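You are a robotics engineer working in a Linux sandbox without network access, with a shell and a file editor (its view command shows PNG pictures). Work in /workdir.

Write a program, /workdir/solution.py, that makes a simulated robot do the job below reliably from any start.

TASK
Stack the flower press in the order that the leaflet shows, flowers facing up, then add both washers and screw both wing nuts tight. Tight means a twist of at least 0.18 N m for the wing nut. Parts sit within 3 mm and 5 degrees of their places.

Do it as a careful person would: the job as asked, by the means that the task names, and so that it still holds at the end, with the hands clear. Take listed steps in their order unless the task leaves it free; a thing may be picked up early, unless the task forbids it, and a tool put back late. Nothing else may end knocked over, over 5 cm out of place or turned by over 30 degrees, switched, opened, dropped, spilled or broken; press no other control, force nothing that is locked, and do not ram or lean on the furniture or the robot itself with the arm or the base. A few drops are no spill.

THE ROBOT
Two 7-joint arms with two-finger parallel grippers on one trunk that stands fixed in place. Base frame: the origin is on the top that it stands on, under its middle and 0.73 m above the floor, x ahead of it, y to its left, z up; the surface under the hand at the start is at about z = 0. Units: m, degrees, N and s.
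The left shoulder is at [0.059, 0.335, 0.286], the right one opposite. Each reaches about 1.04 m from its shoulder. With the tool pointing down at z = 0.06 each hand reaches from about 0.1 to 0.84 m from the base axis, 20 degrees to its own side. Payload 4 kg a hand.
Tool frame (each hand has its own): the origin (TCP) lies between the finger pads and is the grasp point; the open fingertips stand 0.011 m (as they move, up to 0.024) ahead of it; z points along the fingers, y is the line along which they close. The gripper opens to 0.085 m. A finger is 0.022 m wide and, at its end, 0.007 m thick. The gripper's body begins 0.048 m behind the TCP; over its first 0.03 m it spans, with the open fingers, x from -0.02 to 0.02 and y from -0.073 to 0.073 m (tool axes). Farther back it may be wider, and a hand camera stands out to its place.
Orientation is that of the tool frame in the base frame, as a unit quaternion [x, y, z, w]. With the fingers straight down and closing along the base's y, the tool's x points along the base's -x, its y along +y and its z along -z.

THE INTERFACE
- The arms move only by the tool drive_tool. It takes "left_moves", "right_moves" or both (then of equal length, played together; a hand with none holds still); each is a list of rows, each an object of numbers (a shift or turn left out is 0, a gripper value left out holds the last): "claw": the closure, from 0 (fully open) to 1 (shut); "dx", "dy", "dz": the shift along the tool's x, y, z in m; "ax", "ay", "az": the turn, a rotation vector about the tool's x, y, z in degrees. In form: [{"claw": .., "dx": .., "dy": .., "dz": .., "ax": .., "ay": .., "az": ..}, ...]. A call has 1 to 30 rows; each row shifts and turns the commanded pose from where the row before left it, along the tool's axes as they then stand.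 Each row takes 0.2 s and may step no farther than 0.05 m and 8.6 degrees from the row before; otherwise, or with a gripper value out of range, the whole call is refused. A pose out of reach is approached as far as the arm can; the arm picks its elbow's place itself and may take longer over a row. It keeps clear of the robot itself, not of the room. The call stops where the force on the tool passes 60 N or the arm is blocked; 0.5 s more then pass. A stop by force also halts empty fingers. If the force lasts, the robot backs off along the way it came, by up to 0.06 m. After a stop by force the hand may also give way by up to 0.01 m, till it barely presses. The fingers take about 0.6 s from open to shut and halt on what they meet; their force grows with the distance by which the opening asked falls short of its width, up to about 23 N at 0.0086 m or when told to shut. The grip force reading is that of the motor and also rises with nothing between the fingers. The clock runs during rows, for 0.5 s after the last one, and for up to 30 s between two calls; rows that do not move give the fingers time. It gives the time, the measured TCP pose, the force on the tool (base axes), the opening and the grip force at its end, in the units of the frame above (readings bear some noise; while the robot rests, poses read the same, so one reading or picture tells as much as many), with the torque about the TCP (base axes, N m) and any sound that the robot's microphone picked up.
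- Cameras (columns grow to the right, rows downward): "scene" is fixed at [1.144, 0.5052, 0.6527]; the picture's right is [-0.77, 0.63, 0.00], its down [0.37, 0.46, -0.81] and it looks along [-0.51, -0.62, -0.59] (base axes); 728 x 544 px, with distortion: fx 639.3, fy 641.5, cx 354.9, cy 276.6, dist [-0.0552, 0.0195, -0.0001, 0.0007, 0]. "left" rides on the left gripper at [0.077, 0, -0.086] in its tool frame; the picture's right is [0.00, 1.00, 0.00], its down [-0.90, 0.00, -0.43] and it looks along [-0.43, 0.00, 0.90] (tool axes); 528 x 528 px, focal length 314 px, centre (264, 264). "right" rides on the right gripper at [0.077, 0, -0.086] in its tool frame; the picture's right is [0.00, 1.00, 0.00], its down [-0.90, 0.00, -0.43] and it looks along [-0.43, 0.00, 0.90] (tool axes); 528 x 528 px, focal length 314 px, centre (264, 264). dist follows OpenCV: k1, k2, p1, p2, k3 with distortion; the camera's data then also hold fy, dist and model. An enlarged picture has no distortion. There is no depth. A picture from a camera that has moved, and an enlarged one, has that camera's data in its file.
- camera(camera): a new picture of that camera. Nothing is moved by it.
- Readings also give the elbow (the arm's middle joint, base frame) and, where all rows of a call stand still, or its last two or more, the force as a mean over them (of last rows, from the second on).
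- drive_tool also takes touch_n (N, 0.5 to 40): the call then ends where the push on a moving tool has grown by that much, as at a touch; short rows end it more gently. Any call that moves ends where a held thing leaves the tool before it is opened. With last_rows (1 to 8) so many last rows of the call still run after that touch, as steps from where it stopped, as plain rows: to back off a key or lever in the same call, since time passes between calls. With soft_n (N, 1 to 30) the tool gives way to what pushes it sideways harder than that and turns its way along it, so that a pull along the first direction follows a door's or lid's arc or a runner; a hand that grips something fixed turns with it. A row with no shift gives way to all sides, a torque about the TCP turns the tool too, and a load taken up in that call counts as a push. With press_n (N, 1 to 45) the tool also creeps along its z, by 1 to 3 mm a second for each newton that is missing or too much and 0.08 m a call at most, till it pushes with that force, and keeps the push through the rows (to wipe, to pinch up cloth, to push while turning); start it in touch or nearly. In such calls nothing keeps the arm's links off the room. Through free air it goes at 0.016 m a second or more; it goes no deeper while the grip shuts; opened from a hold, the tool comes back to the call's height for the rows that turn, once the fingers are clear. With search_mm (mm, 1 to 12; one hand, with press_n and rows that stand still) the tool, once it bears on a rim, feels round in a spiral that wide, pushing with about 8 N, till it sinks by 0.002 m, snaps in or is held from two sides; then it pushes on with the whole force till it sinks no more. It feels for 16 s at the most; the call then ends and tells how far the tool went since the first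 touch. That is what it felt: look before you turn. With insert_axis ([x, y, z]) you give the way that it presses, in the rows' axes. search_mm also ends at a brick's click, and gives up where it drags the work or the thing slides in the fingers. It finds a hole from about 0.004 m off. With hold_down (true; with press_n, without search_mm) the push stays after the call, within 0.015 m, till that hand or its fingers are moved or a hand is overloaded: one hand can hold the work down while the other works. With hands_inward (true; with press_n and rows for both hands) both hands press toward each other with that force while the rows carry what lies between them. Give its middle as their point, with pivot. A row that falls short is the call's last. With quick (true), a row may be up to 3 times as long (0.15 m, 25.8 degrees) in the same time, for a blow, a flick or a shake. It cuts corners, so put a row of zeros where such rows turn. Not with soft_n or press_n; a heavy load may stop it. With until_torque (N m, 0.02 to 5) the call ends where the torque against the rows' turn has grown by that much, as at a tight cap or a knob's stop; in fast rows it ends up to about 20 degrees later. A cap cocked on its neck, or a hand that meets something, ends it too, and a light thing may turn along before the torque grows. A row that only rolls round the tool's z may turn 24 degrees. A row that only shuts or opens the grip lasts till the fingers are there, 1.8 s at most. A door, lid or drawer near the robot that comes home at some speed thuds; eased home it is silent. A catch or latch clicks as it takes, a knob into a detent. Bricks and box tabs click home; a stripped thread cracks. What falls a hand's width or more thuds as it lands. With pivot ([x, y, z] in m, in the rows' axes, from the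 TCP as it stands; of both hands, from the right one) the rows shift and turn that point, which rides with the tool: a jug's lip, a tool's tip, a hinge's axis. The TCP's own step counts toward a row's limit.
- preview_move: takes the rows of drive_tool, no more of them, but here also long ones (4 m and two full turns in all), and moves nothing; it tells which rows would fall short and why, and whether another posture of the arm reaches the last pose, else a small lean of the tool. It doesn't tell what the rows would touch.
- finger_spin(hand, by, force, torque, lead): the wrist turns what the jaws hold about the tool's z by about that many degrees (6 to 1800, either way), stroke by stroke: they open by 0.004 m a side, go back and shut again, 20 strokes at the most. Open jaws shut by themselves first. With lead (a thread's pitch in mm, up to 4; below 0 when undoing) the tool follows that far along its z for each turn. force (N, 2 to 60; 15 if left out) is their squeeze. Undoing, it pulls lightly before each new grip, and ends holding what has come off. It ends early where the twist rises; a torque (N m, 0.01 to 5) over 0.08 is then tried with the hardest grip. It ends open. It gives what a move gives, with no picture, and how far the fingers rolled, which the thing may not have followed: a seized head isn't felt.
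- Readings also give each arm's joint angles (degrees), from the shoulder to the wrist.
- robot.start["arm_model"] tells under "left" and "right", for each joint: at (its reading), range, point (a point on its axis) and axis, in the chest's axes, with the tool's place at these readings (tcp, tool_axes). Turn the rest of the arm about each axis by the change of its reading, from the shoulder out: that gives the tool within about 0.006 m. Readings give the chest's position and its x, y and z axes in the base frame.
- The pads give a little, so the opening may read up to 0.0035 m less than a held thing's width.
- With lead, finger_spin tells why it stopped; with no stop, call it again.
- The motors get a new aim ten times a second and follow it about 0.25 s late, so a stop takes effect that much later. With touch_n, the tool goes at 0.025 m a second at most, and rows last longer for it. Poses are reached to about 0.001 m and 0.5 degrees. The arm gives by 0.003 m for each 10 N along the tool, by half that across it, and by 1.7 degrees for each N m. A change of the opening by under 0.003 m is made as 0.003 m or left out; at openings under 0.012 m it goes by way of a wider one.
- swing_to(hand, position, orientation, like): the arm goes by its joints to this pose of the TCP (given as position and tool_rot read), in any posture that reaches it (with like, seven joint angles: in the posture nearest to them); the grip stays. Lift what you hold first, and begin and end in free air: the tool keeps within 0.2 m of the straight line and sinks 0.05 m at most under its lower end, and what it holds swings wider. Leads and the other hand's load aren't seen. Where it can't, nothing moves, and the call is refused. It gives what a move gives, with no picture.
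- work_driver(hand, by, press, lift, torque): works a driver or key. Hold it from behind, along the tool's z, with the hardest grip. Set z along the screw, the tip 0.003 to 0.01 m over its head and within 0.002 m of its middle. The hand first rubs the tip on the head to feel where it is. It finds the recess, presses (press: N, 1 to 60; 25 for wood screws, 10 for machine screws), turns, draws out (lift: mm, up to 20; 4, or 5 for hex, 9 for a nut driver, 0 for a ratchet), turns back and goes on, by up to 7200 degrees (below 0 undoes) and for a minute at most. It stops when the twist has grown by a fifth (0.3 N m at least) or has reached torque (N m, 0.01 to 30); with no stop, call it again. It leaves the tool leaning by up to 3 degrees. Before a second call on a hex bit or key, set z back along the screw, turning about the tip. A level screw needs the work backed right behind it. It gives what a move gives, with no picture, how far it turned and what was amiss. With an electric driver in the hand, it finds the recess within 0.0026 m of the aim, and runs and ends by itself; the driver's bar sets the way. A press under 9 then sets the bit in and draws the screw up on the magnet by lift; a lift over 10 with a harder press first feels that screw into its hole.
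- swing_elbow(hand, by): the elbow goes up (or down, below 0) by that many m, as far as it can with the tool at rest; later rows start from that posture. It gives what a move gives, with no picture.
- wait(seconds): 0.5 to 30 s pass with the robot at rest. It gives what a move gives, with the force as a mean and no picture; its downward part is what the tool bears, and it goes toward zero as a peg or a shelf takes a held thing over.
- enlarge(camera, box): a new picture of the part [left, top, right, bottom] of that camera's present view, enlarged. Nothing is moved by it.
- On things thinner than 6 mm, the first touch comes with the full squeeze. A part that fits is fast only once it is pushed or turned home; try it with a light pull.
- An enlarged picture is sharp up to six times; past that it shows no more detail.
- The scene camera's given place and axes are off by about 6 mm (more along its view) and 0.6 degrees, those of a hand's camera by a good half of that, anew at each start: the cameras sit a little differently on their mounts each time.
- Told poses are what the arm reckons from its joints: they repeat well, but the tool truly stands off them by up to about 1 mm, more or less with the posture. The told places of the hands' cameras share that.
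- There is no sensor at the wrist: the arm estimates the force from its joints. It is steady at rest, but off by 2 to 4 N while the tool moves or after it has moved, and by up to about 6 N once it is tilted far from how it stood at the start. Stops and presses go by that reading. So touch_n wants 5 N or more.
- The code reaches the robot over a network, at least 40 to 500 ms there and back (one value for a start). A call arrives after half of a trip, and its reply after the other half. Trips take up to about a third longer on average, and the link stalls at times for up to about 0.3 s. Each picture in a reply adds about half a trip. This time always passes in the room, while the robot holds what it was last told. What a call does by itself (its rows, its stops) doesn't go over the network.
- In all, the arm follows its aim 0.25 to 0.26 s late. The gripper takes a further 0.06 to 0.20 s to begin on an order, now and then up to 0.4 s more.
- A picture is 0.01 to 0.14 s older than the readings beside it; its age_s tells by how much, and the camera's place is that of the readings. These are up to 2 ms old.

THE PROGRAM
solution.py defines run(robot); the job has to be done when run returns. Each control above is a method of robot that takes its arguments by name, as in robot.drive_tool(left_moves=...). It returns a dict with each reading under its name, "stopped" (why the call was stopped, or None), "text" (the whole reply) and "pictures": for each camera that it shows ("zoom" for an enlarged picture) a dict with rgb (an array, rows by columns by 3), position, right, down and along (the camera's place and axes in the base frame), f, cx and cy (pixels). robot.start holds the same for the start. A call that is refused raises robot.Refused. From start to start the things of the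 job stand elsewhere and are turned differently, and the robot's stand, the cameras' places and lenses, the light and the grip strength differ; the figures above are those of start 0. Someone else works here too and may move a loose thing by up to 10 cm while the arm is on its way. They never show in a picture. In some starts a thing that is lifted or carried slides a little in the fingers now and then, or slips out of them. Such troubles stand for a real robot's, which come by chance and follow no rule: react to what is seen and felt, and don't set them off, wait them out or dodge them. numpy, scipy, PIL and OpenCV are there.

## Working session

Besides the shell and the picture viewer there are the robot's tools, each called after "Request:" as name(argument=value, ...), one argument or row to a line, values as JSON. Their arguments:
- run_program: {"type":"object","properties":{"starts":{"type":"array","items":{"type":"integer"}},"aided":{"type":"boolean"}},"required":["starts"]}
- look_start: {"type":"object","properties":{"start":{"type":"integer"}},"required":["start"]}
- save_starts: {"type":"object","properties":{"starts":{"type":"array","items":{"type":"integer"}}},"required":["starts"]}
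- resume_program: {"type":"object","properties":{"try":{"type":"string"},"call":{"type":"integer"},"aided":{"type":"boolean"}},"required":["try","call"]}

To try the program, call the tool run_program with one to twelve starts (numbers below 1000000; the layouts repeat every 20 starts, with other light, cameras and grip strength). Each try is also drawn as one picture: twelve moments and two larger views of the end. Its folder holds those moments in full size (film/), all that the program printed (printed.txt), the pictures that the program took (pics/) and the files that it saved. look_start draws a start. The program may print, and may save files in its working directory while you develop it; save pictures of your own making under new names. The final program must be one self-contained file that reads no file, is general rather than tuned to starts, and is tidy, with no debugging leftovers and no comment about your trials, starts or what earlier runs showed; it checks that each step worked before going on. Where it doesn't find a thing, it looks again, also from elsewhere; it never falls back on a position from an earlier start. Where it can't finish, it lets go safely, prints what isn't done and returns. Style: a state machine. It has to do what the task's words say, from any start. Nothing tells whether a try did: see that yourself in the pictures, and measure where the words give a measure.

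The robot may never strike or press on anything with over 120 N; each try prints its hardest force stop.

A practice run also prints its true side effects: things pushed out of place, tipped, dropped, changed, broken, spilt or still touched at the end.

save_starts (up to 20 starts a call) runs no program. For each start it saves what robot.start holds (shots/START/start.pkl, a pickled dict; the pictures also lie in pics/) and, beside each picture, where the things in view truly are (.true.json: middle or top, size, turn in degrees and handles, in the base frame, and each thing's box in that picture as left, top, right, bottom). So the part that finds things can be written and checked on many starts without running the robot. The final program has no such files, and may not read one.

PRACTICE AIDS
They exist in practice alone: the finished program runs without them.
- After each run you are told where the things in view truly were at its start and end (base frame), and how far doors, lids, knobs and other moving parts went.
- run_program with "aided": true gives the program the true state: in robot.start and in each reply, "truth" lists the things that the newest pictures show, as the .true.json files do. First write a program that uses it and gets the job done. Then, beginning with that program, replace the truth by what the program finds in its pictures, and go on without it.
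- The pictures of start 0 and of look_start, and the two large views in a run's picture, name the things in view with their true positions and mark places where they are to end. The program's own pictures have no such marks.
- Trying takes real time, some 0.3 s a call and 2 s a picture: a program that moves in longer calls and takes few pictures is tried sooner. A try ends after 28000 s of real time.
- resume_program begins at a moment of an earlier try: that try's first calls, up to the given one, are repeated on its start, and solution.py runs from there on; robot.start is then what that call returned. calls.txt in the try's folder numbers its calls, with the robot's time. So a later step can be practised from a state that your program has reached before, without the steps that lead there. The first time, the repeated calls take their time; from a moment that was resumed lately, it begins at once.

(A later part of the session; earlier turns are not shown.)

```bash
cd /workdir && cat dev/p2*.py
```

```text
# ---------------------------------------------------------------- vision

class View:
    """A picture with the camera that took it. `mount` corrects the camera's told place."""

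    def __init__(self, picture, mount=None):
        axes = np.column_stack([picture["right"], picture["down"], picture["along"]])
        self.told = rigid(Rotation.from_matrix(axes).as_matrix(), picture["position"])
        self.mount = np.eye(4) if mount is None else mount
        self.focal = np.array([picture["f"], picture.get("fy", picture["f"])], float)
        self.centre = np.array([picture["cx"], picture["cy"]], float)
        self.dist = picture.get("dist")
        self.rgb = cv2.GaussianBlur(np.asarray(picture["rgb"], np.float32), (0, 0), 0.7)
        self.size = np.array(self.rgb.shape[1::-1])
        self.clear = np.ones(self.rgb.shape[:2], np.float32)
        self.tool = None

    @property
    def frame(self):
        return self.told @ self.mount

    def project(self, points):
        local = apply(invert(self.frame), points)
        flat = local[..., :2] / np.maximum(local[..., 2:], 1e-3)
        if self.dist is not None:
            r2 = np.minimum((flat ** 2).sum(-1, keepdims=True), 1.0)
            flat = flat * (1 + self.dist[0] * r2 + self.dist[1] * r2 ** 2)
        return flat * self.focal + self.centre

    def pixels_per_metre(self, point):
        return self.focal[0] / max(apply(invert(self.frame), point)[2], 0.02)

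    def at_level(self, point, z):
        """The place at another height that lies on the same line of sight as a point."""
        eye = self.frame[:3, 3]
        return eye + (point - eye) * (eye[2] - z) / (eye[2] - point[2])

    def settle(self, frame, z, tolerance):
        """One picture tells little of distance: a fitted frame that is near an expected height is put at it."""
        return rigid(frame[:3, :3], self.at_level(frame[:3, 3], z)) if abs(frame[2, 3] - z) < tolerance else frame

    def without(self, *bodies):
        """The same picture, but searches leave out what lies behind the convex bodies with these corners."""
        view = copy.copy(self)
        view.clear = self.clear.copy()
        for corners in bodies:
            outline = np.clip(self.project(corners), -2e4, 2e4).astype(np.int32)
            cv2.fillConvexPoly(view.clear, cv2.convexHull(outline), 0.0)
        return view

    def sample(self, pixels):
        """Colours at a 2-D array of pixel places, and whether each place is in clear view."""
        places = np.clip(pixels - 0.5, -1e4, 1e4).astype(np.float32)
        colours = cv2.remap(self.rgb, places, None, cv2.INTER_LINEAR, borderMode=cv2.BORDER_REPLICATE)
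        return colours, cv2.remap(self.clear, places, None, cv2.INTER_LINEAR) > 0.99

    def sees(self, points):
        return self.sample(self.project(np.atleast_2d(points))[None])[1][0]


class Patch:
    """A picture redrawn to scale on a rectangle in the xy plane of a frame."""

    def __init__(self, view, frame, size, pitch):
        self.frame, self.pitch = frame, pitch
        counts = [int(round(s / pitch / 2)) for s in size]
        self.x, self.y = np.meshgrid(*[np.arange(-n, n + 1) * pitch for n in counts])
        self.points = apply(frame, np.stack([self.x, self.y, 0 * self.x], -1))
        self.rgb, self.seen = view.sample(view.project(self.points))

    def colour(self, where=True):
        chosen = self.seen & where
        return np.median(self.rgb[chosen], axis=0) if chosen.any() else np.zeros(3)


def log_colour(rgb):
    return np.log(rgb + 12.0)


def shifted(image, dx, dy):
    """The image as seen from a place dx, dy pixels farther on."""
    return cv2.warpAffine(image, np.float32([[1, 0, -dx], [0, 1, -dy]]), image.shape[1::-1])


def best_peaks(score, floor, spacing, most):
    """Rows and columns of the highest separate peaks of a score map."""
    score = score.copy()
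    for _ in range(most):
        row, column = np.unravel_index(np.argmax(score), score.shape)
        if score[row, column] < floor:
            return
        yield row, column
        cv2.circle(score, (int(column), int(row)), int(spacing), -1e9, -1)


def find_rectangle(patch, feature, size, contrast):
    """The rectangle of this size inside which the feature stands out most: (score, centre, yaw)."""
    rows, columns = patch.seen.shape
    side = int(np.hypot(rows, columns)) + 2
    length, width = size[0] / patch.pitch, size[1] / patch.pitch
    layers = np.dstack([feature(patch.rgb), patch.seen]).astype(np.float32)
    best = np.full((rows, columns), -1.0, np.float32)
    best_angle = np.zeros((rows, columns))
    for angle in np.arange(0.0, 180.0, 2.0):
        turn = cv2.getRotationMatrix2D(((columns - 1) / 2, (rows - 1) / 2), angle, 1.0)
        turn[:, 2] += (side - columns) / 2, (side - rows) / 2
        turned = cv2.warpAffine(layers, turn, (side, side))
        sides = []
        for dx, dy, span, offset in ((0, 1, (int(length), 1), width / 2), (1, 0, (1, int(width)), length / 2)):
            ahead, behind = shifted(turned, 2 * dx, 2 * dy), shifted(turned, -2 * dx, -2 * dy)
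            rise = (ahead[..., 0] - behind[..., 0]) * (ahead[..., 1] * behind[..., 1] > 0.99)
            rise = cv2.blur(np.clip(rise / contrast, -1, 1), span)
            sides += [shifted(rise, -offset * dx, -offset * dy), -shifted(rise, offset * dx, offset * dy)]
        score = 0.3 * (sides[0] + sides[1]) + 0.2 * (sides[2] + sides[3])
        score = cv2.warpAffine(score, turn, (columns, rows), flags=cv2.INTER_LINEAR | cv2.WARP_INVERSE_MAP)
        best_angle[score > best] = angle
        best = np.maximum(best, score)
    peak = np.unravel_index(best.argmax(), best.shape)
    return float(best[peak]), patch.points[peak], bearing(patch.frame[:3, 0]) + best_angle[peak]


def edge_directions(patch):
    """Cosine and sine of twice each edge's direction, highest on the crest of clear edges."""
    light = log_colour(patch.rgb)
    gx, gy = (cv2.Sobel(light, cv2.CV_32F, *order, scale=0.125) for order in ((1, 0), (0, 1)))
    xx, xy, yy = (gx * gx).sum(-1), (gx * gy).sum(-1), (gy * gy).sum(-1)
    seen = cv2.erode(patch.seen.astype(np.float32), np.ones((3, 3)))
    weight = seen / (0.6 * (xx + yy) + cv2.GaussianBlur(xx + yy, (0, 0), 3.5) + 0.008 ** 2)
    return (xx - yy) * weight, 2 * xy * weight


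def cast_flat(points, eye):
    """Where points appear in the xy plane when seen from the eye."""
    return (eye + (points - eye) * (eye[2] / (eye[2] - points[..., 2:])))[..., :2]


def outline_scores(view, outline, frame, size, pitch, yaws=(0.0,)):
    """Slide an outline over a region of the frame's xy plane; scores are about 1 where edges bear it out.

    Gives the region's patch and, for each place in it, the best score and the yaw that gave it.
    """
    eye = apply(invert(frame), view.frame[:3, 3])
    half = int(np.linalg.norm(cast_flat(outline[0], eye), axis=1).max() / pitch) + 2
    patch = Patch(view, frame, np.add(size, 2 * half * pitch), pitch)
    fields = edge_directions(patch)
    best, best_yaw = np.zeros((2, *patch.seen.shape), np.float32)
    for yaw in yaws:
        flat, ahead = (cast_flat(apply(level_frame(0 * UP, yaw), points), eye) / pitch
                       for points in (outline[0], outline[0] + 1e-4 * outline[2]))
        tx, ty = unit(ahead - flat).T
        score = 0.0
        for field, weights in zip(fields, (ty * ty - tx * tx, -2 * tx * ty)):
            kernel = np.zeros((2 * half + 1, 2 * half + 1), np.float32)
            for corner in itertools.product((0, 1), repeat=2):
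                cells = np.floor(flat).astype(int) + corner
                np.add.at(kernel, tuple((cells + half).T[::-1]), weights * np.prod(1 - np.abs(flat - cells), axis=1))
            score = score + cv2.filter2D(field, -1, kernel / len(flat))
        best_yaw[score > best] = yaw + bearing(frame[:3, 0])
        best = np.maximum(best, score)
    return patch, best * (np.abs(patch.x) <= size[0] / 2) * (np.abs(patch.y) <= size[1] / 2), best_yaw


def seek(view, outline, guess, radius, pitch):
    """The place, level with a guess and near it, where an outline fits best, and its score."""
    patch, score, _ = outline_scores(view, outline, level_frame(guess, 0.0), (2 * radius, 2 * radius), pitch)
    peak = np.unravel_index(score.argmax(), score.shape)
    near = np.hypot(patch.x - patch.x[peak], patch.y - patch.y[peak]) < 4 * pitch
    crest = np.maximum(score - 0.7 * score[peak], 1e-9) * near
    return (patch.points * crest[..., None]).sum((0, 1)) / crest.sum(), float(score[peak])


def match_edges(view, points, normals, reach, feature=None):
    """Look along each outline normal for the edge.

    With a feature, the edge is its steepest outward fall; without, the innermost strong
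    change of colour. Gives the edge pixels, the normals in the picture and which were found.
    """
    pixels = view.project(points)
    tangents = unit(view.project(points + 1e-4 * normals[1]) - pixels)
    across = tangents[:, ::-1] * [1, -1]
    outward = view.project(points + 1e-4 * normals[0]) - pixels
    across *= np.where((across * outward).sum(-1, keepdims=True) < 0, -1, 1)
    scale = view.pixels_per_metre(points.mean(0))
    span = int(max(reach * scale, 2.0) * 2) + 2
    steps = np.arange(-span, span + 1) / 2
    line = pixels[:, None] + steps[None, :, None] * across[:, None]
    looks = [view.sample(line + side * tangents[:, None]) for side in (-1.5, 0.0, 1.5)]
    colours = np.mean([look[0] for look in looks], axis=0)
    if feature is None:
        strength = np.linalg.norm(colours[:, 2:] - colours[:, :-2], axis=-1) / (colours.mean((1, 2))[:, None] + 20)
    else:
        values = feature(colours)
        strength = values[:, :-2] - values[:, 2:]
    inner = strength[:, 1:-1]
    crest = (inner >= strength[:, :-2]) & (inner > strength[:, 2:]) & (inner > 0.035)
    crest &= inner >= (0.45 if feature is None else 0.999) * (inner * crest).max(1, keepdims=True)
    index = crest.argmax(1) + 1
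    before, here, after = (strength[np.arange(len(points)), index + k] for k in (-1, 0, 1))
    offset = steps[index + 1] + 0.25 * (after - before) / np.maximum(2 * here - before - after, 1e-6)
    seen = looks[1][1].all(1)
    return pixels + offset[:, None] * across, across, crest.any(1) & seen, seen


def fit_outline(views, outline, frame, spread, reaches, feature=None):
    """Move a frame until the outline that rides on it lies on the edges in the pictures.

    `outline` is (points, outward normals, tangents) in the frame; `spread` says how far the
    frame may be off along and about its own axes. Gives the frame and its support: the share
    of the outline in sight that edges bear out, or 0 if too little of it is in sight.
    """
    points, directions = outline[0], np.array(outline[1:])
    spread, step = np.asarray(spread, float), np.zeros(6)

    def misses(scaled, matches):
        placed = apply(frame @ nudge(scaled * spread), points)
        return [((view.project(placed) - edge) * across).sum(-1)
                for view, (edge, across, _, _) in zip(views, matches)]

    for reach in reaches:
        now = frame @ nudge(step * spread)
        matches = [match_edges(view, apply(now, points), directions @ now[:3, :3].T, reach, feature)
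                   for view in views]
        slack = [max(0.5, reach * view.pixels_per_metre(now[:3, 3]) / 5) for view in views]

        def residuals(scaled):
            parts = [(miss / s)[match[2]] for miss, s, match in zip(misses(scaled, matches), slack, matches)]
            errors = np.concatenate(parts)
            return np.concatenate([np.sign(errors) * np.sqrt(np.log1p(errors ** 2)), scaled])

        step = least_squares(residuals, step, max_nfev=15).x
    borne = [match[2] & (np.abs(miss) < 2.5 * s) for miss, s, match in zip(misses(step, matches), slack, matches)]
    seen = np.any([match[3] for match in matches], axis=0)
    frame = frame @ nudge(step * spread)
    show(views, points, frame, np.where(seen, np.any(borne, axis=0), np.nan))
    return frame, float(np.any(borne, axis=0)[seen].mean()) if seen.mean() > 0.35 else 0.0


def rectangle_outline(size, hole_places=()):
    """Edge of a rectangle about the origin, and the rims of the holes in it."""
    x, y = size[0] / 2, size[1] / 2
    pairs = [((t * x, s * y, 0), (0, s, 0)) for s in (1, -1) for t in np.linspace(-0.96, 0.96, 36)]
    pairs += [((s * x, t * y, 0), (s, 0, 0)) for s in (1, -1) for t in np.linspace(-0.9, 0.9, 16)]
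    pairs += [(p + (place, 0, 0), -n) for place in hole_places for p, n in zip(*ring(HOLE_RADIUS, 20))]
    points, normals = np.array(pairs, float).transpose(1, 0, 2)
    return points, normals, np.cross(UP, normals)


def ring_outline(radius, bore=None):
    """Outline of a flat disc, or of a ring if it has a bore."""
    points, normals = ring(radius, 60)
    if bore:
        rim, outward = ring(bore, 30)
        points, normals = np.vstack([points, rim]), np.vstack([normals, -outward])
    return points, normals, np.cross(UP, normals)
```

```bash
cd /workdir && cat dev/p3*.py
```

```text
# ---------------------------------------------------------------- the board and the leaflet

def blueness(rgb):
    return log_colour(rgb) @ np.float32([0.0, -1.0, 1.0])


def whiteness(rgb):
    return log_colour(rgb).min(-1)


def find_board(view):
    """Frame of the blue board, x along it and y toward the robot."""
    patch = Patch(view, level_frame((0.5, 0.0, BOARD_Z), 0.0), (1.1, 1.4), 0.005)
    score, middle, yaw = find_rectangle(patch, blueness, BOARD_SIZE, 0.12)
    if score < 0.4:
        raise Setback("the board is not in sight")
    return level_frame(middle, yaw if heading(yaw + 90) @ middle < 0 else yaw + 180)


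def board_margin(board, points):
    """How far inside the board's edge points lie, as seen from above."""
    return (np.divide(BOARD_SIZE, 2) - np.abs(apply(invert(board), points)[..., :2])).min(-1)


def board_colour_in(view, board):
    """The board's colour in a picture; the colours of the parts are judged against it."""
    patch = Patch(view, board, np.subtract(BOARD_SIZE, 0.04), 0.004)
    if patch.seen.sum() < 50:
        raise Setback("the board is not in sight")
    tone = log_colour(patch.rgb) @ np.float32([0.87, -0.13, -0.73])
    return patch.colour(tone < np.percentile(tone[patch.seen], 35))


class Ground:
    """Where the board is bare, as far as a picture shows it."""

    PITCH = 0.0015

    def __init__(self, view, board):
        self.board = board
        patch = Patch(view, board, BOARD_SIZE, self.PITCH)
        red, _, blue = np.moveaxis(log_colour(patch.rgb) - log_colour(board_colour_in(view, board)), -1, 0)
        taken = np.uint8(patch.seen & (board_margin(board, patch.points) > 0.01) & (red - blue > 0.3))
        taken = cv2.morphologyEx(taken, cv2.MORPH_OPEN, np.ones((2, 2), np.uint8))
        self.distance = cv2.distanceTransform(1 - taken, cv2.DIST_L2, 5) * self.PITCH

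    def clearance(self, points):
        """Level distance from each point to the nearest thing on the board."""
        cells = apply(invert(self.board), points)[..., 1::-1] / self.PITCH + np.array(self.distance.shape) // 2
        cells = np.clip(cells.round().astype(int), 0, np.array(self.distance.shape) - 1)
        return self.distance[cells[..., 0], cells[..., 1]]


def leaflet_sheet(leaflet):
    """Frame in the middle of the printed sheet, from the frame at the middle of its foot."""
    return leaflet @ nudge([0, 0, 0, LEAFLET_SLOPE, 0, 0]) @ level_frame((0, LEAFLET_SIZE[1] / 2, 0), 0.0)


def fit_leaflet(view, leaflet, spread, reaches):
    sheet = leaflet_sheet(np.eye(4))
    points, normals, tangents = rectangle_outline(LEAFLET_SIZE)
    outline = apply(sheet, points), normals @ sheet[:3, :3].T, tangents @ sheet[:3, :3].T
    return fit_outline([view], outline, leaflet, spread, reaches, whiteness)


def find_leaflet(view, board):
    """Frame of the leaflet, which stands along the edge of the board that is nearer to the robot."""
    fits = []
    for distance in (0.01, 0.05):
        foot = board @ level_frame((0, BOARD_SIZE[1] / 2 + distance, -BOARD_Z), 0.0)
        patch = Patch(view, leaflet_sheet(foot), (0.9, 0.45), 0.004)
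        _, centre, _ = find_rectangle(patch, whiteness, LEAFLET_SIZE, 0.25)
        guess = translated(foot, view.at_level(centre, patch.frame[2, 3]) - patch.frame[:3, 3])
        fits.append(fit_leaflet(view, guess, (0.04, 0.04, 0.01, 0.01, 0.01, 0.08), (0.03, 0.02, 0.01, 0.005)))
    frame, support = max(fits, key=lambda fit: fit[1])
    if support < 0.6:
        raise Setback("the leaflet is not in sight")
    return frame


def flower_in(patch, paper, least):
    """The flower that a patch shows on paper of this colour, and its pixels; None if they are too few."""
    red, green, blue = np.moveaxis(log_colour(patch.rgb) - log_colour(paper), -1, 0)
    tints = {"fern": (green - red > 0.07) & (green - blue > 0.12),
             "poppy": (red - green > 0.45) & (np.abs(green - blue) < 0.5 * (red - green)),
             "marigold": (green - blue > 0.45) & (red > green) & (red - green < 0.45 * (green - blue)),
             "lavender": (blue - green > 0.18) & (red > green)}
    shares = {kind: (tint & patch.seen).mean() * (0.3 if kind == "fern" else 1.0) for kind, tint in tints.items()}
    kind = max(shares, key=shares.get)
    return (kind, tints[kind] & patch.seen) if shares[kind] >= least else (None, None)


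def leaflet_cell(step):
    """Middle of a step's picture on the sheet; the steps are counted from 0."""
    row, column = divmod(step, 5)
    return np.array([(column - 2) * LEAFLET_CELL[0], LEAFLET_TOP_ROW - row * LEAFLET_CELL[1], 0.0])


def leaflet_rules():
    """Outline of the lines between the leaflet's steps, where no drawing comes near them."""
    x, y = np.divide(LEAFLET_CELL, 2) - 0.0007
    pairs = [(leaflet_cell(step) + (t, -y, 0), (0, -1, 0)) for step in range(10) for t in np.linspace(-0.012, 0.004, 6)]
    pairs += [(leaflet_cell(step) + (x, t, 0), (1, 0, 0)) for step in range(10) if step % 5 < 4 for t in (0.017, 0.019, 0.021)]
    points, normals = np.array(pairs, float).transpose(1, 0, 2)
    return points, normals, np.cross(UP, normals)


def read_order(view, leaflet):
    """The parts that the leaflet's steps lay on the base, from the first to the last."""
    leaflet, _ = fit_leaflet(view, leaflet, (0.01, 0.01, 0.01, 0.01, 0.01, 0.03), (0.008, 0.004, 0.002))
    ruled, support = fit_outline([view], leaflet_rules(), leaflet_sheet(leaflet), (0.005, 0.005, 0.002, 0.01, 0.01, 0.01),
                                 (0.007, 0.004, 0.002), whiteness)
    sheet = ruled if support > 0.75 else leaflet_sheet(leaflet)
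    order, redness = [], []
    for step in range(1, len(KIT) + 1):
        cell = sheet @ level_frame(leaflet_cell(step), 0.0)
        paper = Patch(view, cell @ level_frame((-0.008, 0.027, 0.0), 0.0), (0.02, 0.012), 0.001).colour()
        part = Patch(view, cell @ level_frame((0.0, 0.0003 * step - 0.0012, 0.0), -12.0), (0.052, 0.011), 0.0005)
        red, green, blue = log_colour(part.colour(np.abs(part.x) > 0.02)) - log_colour(paper)
        on_paper = red - blue < 0.35
        order.append(flower_in(part, paper, 0.03)[0] if on_paper else "spacer")
        redness.append(0.0 if on_paper else red - green)
    order[int(np.argmax(redness))] = "lid"
    if Counter(order) != Counter(KIT):
        raise Setback("the leaflet cannot be read from here")
    return order


# ---------------------------------------------------------------- the plates

PLATE_EDGE = rectangle_outline(PLATE_SIZE)
PLATE_EDGE_AND_HOLES = rectangle_outline(PLATE_SIZE, (HOLE_X, -HOLE_X))
MATERIAL = {"base": "wood", "lid": "wood", "spacer": "card", **dict.fromkeys(FLOWERS, "paper")}


@dataclass(eq=False)
class Part:
    """A loose part as it was last seen.

    The frame of a plate or washer lies in its top face, a plate's with x toward the head of its
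    print. `under` is the kind of plate that lies on it.
    """
    kind: str
    frame: np.ndarray
    score: float = 1.0
    under: str = None
    view: View = None

    @property
    def centre(self):
        return nut_middle(self.frame) if self.kind == "nut" else self.frame[:3, 3]

    @property
    def yaw(self):
        return bearing(self.frame[:3, 0])

    def corners(self, margin=0.0):
        """Points whose hull holds the part with a margin."""
        if self.kind == "nut":
            points = np.vstack(nut_bodies())
        elif self.kind == "washer":
            points = np.vstack([ring(WASHER_RADIUS, 16, z)[0] for z in (0.0, -WASHER_THICKNESS)])
        else:
            points = box_corners(*np.outer(PLATE_SIZE, (0.5, -0.5)), (0.0, -THICKNESS[self.kind]))
        return apply(self.frame, points + margin * np.sign(points - points.mean(0)))

    def overlap(self, other, margin=0.0):
        """What share of a plate's area two plates have in common as seen from above, and its middle."""
        x, y = np.add(PLATE_SIZE, margin) / 2
        corners = [apply(p.frame, [(x, y, 0), (-x, y, 0), (-x, -y, 0), (x, -y, 0)])[:, :2] for p in (self, other)]
        area, common = cv2.intersectConvexConvex(*[np.float32(c * 1000) for c in corners])
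        if area <= 0:
            return 0.0, None
        return area / 1e6 / np.prod(PLATE_SIZE), at_height(common.reshape(-1, 2).mean(0) / 1000, self.centre[2])

    def is_same(self, other):
        """Whether two sightings of plates have too much in common to be of two plates."""
        return self.overlap(other)[0] > (0.45 if MATERIAL[self.kind] == MATERIAL[other.kind] else 0.8)


def material_of(colours, board_colour):
    """The material that each colour stands for, whether in shade or with a sheen; "" for none."""
    red, green, blue = np.moveaxis(log_colour(colours) - log_colour(board_colour), -1, 0)
    tests = {"": (red - blue < 0.1) | (red < -0.4), "wood": red - green - 0.6 * (green - blue) > 0.165,
             "card": green - blue > 0.27, "paper": red > 0.1}
    return np.select(list(tests.values()), list(tests), "")


def name_plate(view, frame, board_colour):
    """Tell from its colours which part lies in a frame (None if none), and by how much to turn the frame to its head."""
    whole, middle = (Patch(view, frame, (length, 0.048), 0.001) for length in (0.152, 0.112))
    margin = whole.seen & ((np.abs(whole.y) > 0.019) | (np.abs(whole.x) > 0.056))
    ground = whole.colour(margin)
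    material = material_of(ground, board_colour)
    if material == "" or middle.seen.mean() < 0.7 or (material_of(whole.rgb[margin], board_colour) == material).mean() < 0.6:
        return None, 0.0
    if material == "paper":
        kind, printed = flower_in(middle, ground, 0.02)
    else:
        red = log_colour(middle.rgb)[..., 0]
        printed = middle.seen & (np.abs(middle.y) < 0.016) & (red < np.minimum(red[3:7].mean(0), red[-7:-3].mean(0)) - 0.17)
        kind = "lid" if printed.mean() > 0.08 else "spacer" if material == "card" else "base"
    if kind in (None, "spacer", "base"):
        return kind, 0.0
    along, aside = middle.x[printed], np.abs(middle.y[printed])
    lead = -np.cov(along, aside)[0, 1] if kind in ("fern", "lid") else np.median(along)
    return kind, 0.0 if lead > 0 else 180.0


def find_plates(view, frame, size, board_colour):
    """The plates that lie about in a frame's xy plane within a region of it, the clearest first."""
    patch, score, yaws = outline_scores(view, PLATE_EDGE, frame, size, 0.002, np.arange(0.0, 180.0, 2.0))
    plates = []
    for peak in best_peaks(score, 0.55, 0.02 / patch.pitch, 40):
        kind, turn = name_plate(view, level_frame(patch.points[peak], yaws[peak]), board_colour)
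        if kind is None:
            continue
        plate = Part(kind, level_frame(patch.points[peak], yaws[peak] + turn), float(score[peak]))
        if not any(plate.is_same(other) for other in plates):
            plates.append(plate)
    return plates


def fit_plate(view, frame, spread, close_ups=()):
    frame, _ = fit_outline([view], PLATE_EDGE, frame, spread, (0.007, 0.004, 0.002))
    return fit_outline([view, *close_ups], PLATE_EDGE_AND_HOLES, frame, spread, (0.002, 0.001))


def find_held_plate(view, frame, spread):
    """The frame of a plate that may have slid in the fingers."""
    slides = [(0, 0, 0), (0.01, 0, 0), (-0.01, 0, 0), (0, 0, -0.005), (0.02, 0, 0), (-0.02, 0, 0)]
    guesses = [frame @ nudge([*slide, 0, 0, 0]) for slide in slides] + [frame @ nudge([0, 0, 0, 0, dip, 0]) for dip in (0.2, -0.2)]
    return max((fit_plate(view, guess, spread) for guess in guesses), key=lambda fit: fit[1])[0]


def measure_plates(view, spot, size, levels, board):
    """The plates that lie around a spot at about these heights, each in the place that its edges give."""
    board_colour, fits, plates = board_colour_in(view, board), [], []
    for z in levels:
        for plate in find_plates(view, level_frame(at_height(spot, z), 0.0), (size, size), board_colour):
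            frame, support = fit_plate(view, plate.frame, (0.01, 0.01, 0.015, 0.08, 0.1, 0.05))
            kind, turn = name_plate(view, frame, board_colour)
            if kind is not None and support > 0.62:
                fits.append(Part(kind, frame @ level_frame(0 * UP, turn), support + plate.score))
    for plate in sorted(fits, key=lambda fit: -fit.score):
        if not any(plate.is_same(other) for other in plates):
            plates.append(plate)
    for pair in itertools.combinations(plates, 2):
        common, middle = pair[0].overlap(pair[1], 0.002)
        if common > 0:
            there = material_of(Patch(view, level_frame(middle, 0.0), (0.012, 0.012), 0.001).colour(), board_colour)
            lower, upper = sorted(pair, key=lambda p: (common > 0.1 and MATERIAL[p.kind] == there, p.centre[2]))
            lower.under = upper.kind
    return plates


# ---------------------------------------------------------------- bolts and washers

def bolt_outline(toward_eye):
    """A bolt's flat top, the far side of its chamfer and the upper end of its shank."""
    level = unit(at_height(toward_eye, 0.0))
    rim, outward = ring(BOLT_RADIUS, 90, -BOLT_CHAMFER)
    far = outward @ level < 0
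    sideways = np.repeat([np.cross(UP, level), np.cross(level, UP)], 16, axis=0)
    flanks = BOLT_RADIUS * sideways - np.outer(BOLT_CHAMFER + np.tile(np.linspace(0, 0.005, 16), 2), UP)
    parts = [ring_outline(BOLT_FLAT_RADIUS), (rim[far], outward[far], np.cross(UP, outward[far])),
             (flanks, sideways, [UP] * len(flanks))]
    return tuple(np.vstack(part) for part in zip(*parts))


def find_bolt(view, guess, radius, scales=(1.0,)):
    """The middle of a bolt's top near a guess, or None. It may look larger or smaller by the scales."""
    guess = at_height(guess, BOLT_TOP_Z)
    points, *directions = bolt_outline(view.frame[:3, 3] - guess)
    place, score = max((seek(view, (scale * points, *directions), guess, radius, 0.00012) for scale in scales),
                       key=lambda found: found[1])
    return place if score > 0.48 else None


def bolt_top(press, end):
    return at_height(apply(press, (end * HOLE_X, 0, 0)), BOLT_TOP_Z)


def press_between(tops):
    """Frame of the press, on the board, from its two bolt tops."""
    return level_frame(at_height((tops[0] + tops[1]) / 2, BOARD_Z), bearing(tops[0] - tops[1]))


def fit_mount(sightings, press):
    """Where a hand's camera really sits, from sightings (view, end, pixel) of the bolt tops.

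    Gives the correction to its told place, the frame of the press and the worst miss left.
    """
    spread = np.array(3 * [0.0035] + 3 * [np.radians(0.35)])

    def press_at(numbers):
        return press @ level_frame((numbers[6] / 1000, numbers[7] / 1000, 0.0), numbers[8])

    def misses(numbers):
        errors = []
        for view, end, pixel in sightings:
            view.mount, top = nudge(numbers[:6] * spread), bolt_top(press_at(numbers), end)
            errors += list((view.project(top) - pixel) / view.pixels_per_metre(top))
        return np.array(errors)

    numbers = least_squares(lambda n: np.concatenate([misses(n) / 0.0003, n[:6]]), np.zeros(9)).x
    return nudge(numbers[:6] * spread), press_at(numbers), np.abs(misses(numbers)).max()


WASHER_OUTLINE = ring_outline(WASHER_RADIUS, WASHER_BORE)


def find_washers(view, frame, size, pitch=0.0007):
    """What looks like a washer in a region of a frame's xy plane."""
    patch, score, _ = outline_scores(view, WASHER_OUTLINE, frame, size, pitch)
    return [Part("washer", level_frame(patch.points[peak], 0.0), float(score[peak]))
            for peak in best_peaks(score, 0.5, 0.015 / pitch, 4)]


def fit_washer(view, frame, spread):
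    return fit_outline([view], WASHER_OUTLINE, frame, (*spread, 1e-4), (0.003, 0.0015, 0.0007))


# ---------------------------------------------------------------- wing nuts

def brassiness(rgb):
    red, green, blue = np.moveaxis(log_colour(rgb), -1, 0)
    return np.minimum(2 * green - red - blue, red - blue)


def nut_bodies():
    """Corners of the hub and the two wings. The nut's z is its axis, from the hub's foot up; x runs along the wings."""
    hub = np.vstack([ring(HUB_RADIUS, 32, z)[0] for z in (0.0, HUB_HEIGHT)])
    return [hub] + [np.array([(side * x, y, z) for x, z in WING_OUTLINE for y in (-0.0014, 0.0014)]) for side in (1, -1)]


def nut_outline(frame, eye):
    """A wing nut's silhouette in its own frame, as seen from the eye."""
    eye = apply(invert(frame), eye)
    across = np.linalg.svd(eye[None])[2][1:].T

    def flat(points):
        return ((points - eye) @ across / ((points - eye) @ -unit(eye))[..., None] * 1000).astype(np.float32)

    bodies = nut_bodies()
    hulls = [body[cv2.convexHull(flat(body), returnPoints=False)[:, 0]] for body in bodies]
    samples = []
    for hull in hulls:
        others = [flat(other) for other in hulls if other is not hull]
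        for a, b in zip(hull, np.roll(hull, -1, axis=0)):
            normal = unit(np.cross(b - a, a - eye))
            normal *= np.sign(normal @ (a - hull.mean(0)))
            count = int(np.ceil(np.linalg.norm(np.cross(b - a, unit(eye))) / 0.0012))
            for point in a + np.outer((np.arange(count) + 0.5) / count, b - a):
                if all(cv2.pointPolygonTest(other, flat(point + 0.0003 * normal).tolist(), False) < 0 for other in others):
                    samples.append((point, normal, unit(b - a)))
    return tuple(np.array(samples).transpose(1, 0, 2))


def fit_nut(view, frame, spread):
    support = 0.0
    for reach in (0.003, 0.0015, 0.0008):
        frame, support = fit_outline([view], nut_outline(frame, view.frame[:3, 3]), frame, spread, [reach], brassiness)
    return frame, support


def nut_middle(nut):
    return apply(nut, HUB_HEIGHT * UP)


# A loose nut stands on its hub, lies on its side, or leans on its hub and wings.
NUT_STANDING = np.eye(4)
NUT_LYING = rigid([[0, 0, 1], [1, 0, 0], [0, 1, 0]], (-HUB_HEIGHT, 0, HUB_RADIUS))
NUT_ON_WINGS = translated(nudge([0, 0, 0, 0, np.radians(29), 0]) @ NUT_LYING, 0.0013 * UP)
NUT_RESTS = (NUT_STANDING, NUT_LYING, NUT_ON_WINGS)


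def brass_in(patch):
    return (np.clip((brassiness(patch.rgb) - 0.25) / 0.25, 0, 1) * patch.seen).astype(np.float32)


def match_nut(view, place, rest, pitch):
    """The best (overlap, frame) of a nut that rests in a given way near a place, by brass and its glare."""
    half = int(0.04 / pitch)
    patch = Patch(view, level_frame(place, 0.0), (0.12, 0.12), pitch)
    brass, eye, matches = brass_in(patch), view.frame[:3, 3] - place, []
    glare = np.float32(patch.rgb[..., :2].min(-1) > 225) * patch.seen * (1 - brass)
    for yaw in range(0, 180 if rest is NUT_STANDING else 360, 8):
        nut = level_frame(0 * UP, yaw) @ rest
        shape = np.zeros((2 * half + 1, 2 * half + 1), np.float32)
        for body in nut_bodies():
            corners = (cast_flat(apply(nut, body), eye) / pitch + half) * 16
            cv2.fillConvexPoly(shape, cv2.convexHull(corners.astype(np.int32)), 1.0, shift=4)
        around = cv2.dilate(shape, np.ones((17, 17)))
        common, covered = (cv2.filter2D(brass, -1, kernel) for kernel in (shape, around))
        shining = np.minimum(cv2.filter2D(glare, -1, shape), 1.5 * common)
        overlap = (common + shining) / (shape.sum() + covered - common) * (np.hypot(patch.x, patch.y) < 0.02)
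        best = np.unravel_index(overlap.argmax(), overlap.shape)
        matches.append((float(overlap[best]), translated(nut, patch.points[best])))
    return max(matches, key=lambda match: match[0])


def find_nuts(view, frame, size, pitch=0.0008):
    """What looks like a wing nut on a region of a frame's xy plane."""
    patch = Patch(view, frame, size, pitch)
    blobs = best_peaks(cv2.GaussianBlur(brass_in(patch), (0, 0), 0.008 / pitch), 0.06, 0.03 / pitch, 6)
    nuts = []
    for peak in blobs:
        overlap, nut = max((match_nut(view, patch.points[peak], rest, pitch) for rest in NUT_RESTS), key=lambda match: match[0])
        if overlap > 0.3 and all(gap(nut_middle(nut), other.centre) > 0.012 for other in nuts):
            nuts.append(Part("nut", nut, overlap))
    return nuts


def measure_nut(view, place):
    """The frame of the loose nut that rests near a place, from a close picture, and its support."""
    fits = []
    for rest in NUT_RESTS:
        overlap, nut = match_nut(view, place, rest, 0.0006)
        if rest is NUT_STANDING:
            guesses, spread = [nut], (0.003, 0.003, 0.001, 0.02, 0.02, 0.15)
        else:
            guesses = [nut @ level_frame(0 * UP, roll) for roll in (0, 18, -18)]
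            spread = (0.003, 0.001, 0.003, 0.05, 0.15, 0.1)
        for guess in guesses:
            frame, support = fit_nut(view, guess, spread)
            frame = view.settle(frame, nut[2, 3], 0.004 if rest is NUT_STANDING else 0.0)
            fits.append((support + 0.5 * overlap, frame, support))
    return max(fits, key=lambda fit: fit[0])[1:]


def find_held_nut(view, in_hand):
    """The frame of a nut that may have slid or tipped between the fingers, and its support."""
    middle = translated(np.eye(4), HUB_HEIGHT / 2 * UP)
    slides = [(0, 0, 0), (0.003, 0, 0), (-0.003, 0, 0), (0, 0, -0.003)]
    guesses = [nudge([*slide, 0, 0, 0]) for slide in slides] + [middle @ nudge([0, 0, 0, 0, dip, 0]) @ invert(middle) for dip in (0.25, -0.25)]
    fits = [fit_nut(view, view.tool @ in_hand @ guess, (0.002, 0.001, 0.002, 0.02, 0.1, 0.1)) for guess in guesses]
    return max(fits, key=lambda fit: fit[1])


def find_nut_on_bolt(view, top, seat):
    """The frame of the nut that sits on a bolt, or None. The bolt's top, seen in its bore, tells how high it sits."""
    fits = []
    for z in np.linspace(seat, BOLT_TOP_Z - 0.002, 3):
        overlap, nut = match_nut(view, at_height(top, z), NUT_STANDING, 0.0006)
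        for place in (nut[:3, 3], at_height(top, z)) if overlap > 0.3 else ():
            frame, support = fit_nut(view, rigid(nut[:3, :3], place), (0.0015, 0.0015, 0.003, 0.01, 0.01, 0.15))
            fits.append((support - 10 * gap(frame[:3, 3], top), frame))
    merit, frame = max(fits, key=lambda fit: fit[0], default=(0.0, None))
    if merit < 0.5 or frame[2, 3] < seat - 0.004:
        return None
    flat, score = seek(view, ring_outline(BOLT_FLAT_RADIUS), at_height(frame[:3, 3], BOLT_TOP_Z), 0.002, 0.0001)
    sight = nut_middle(frame) - view.frame[:3, 3]
    if score > 0.55 and gap(sight, 0 * UP) > 0.02:
        frame = translated(frame, sight * ((flat - nut_middle(frame))[:2] @ sight[:2]) / (sight[:2] @ sight[:2]))
    return frame
```

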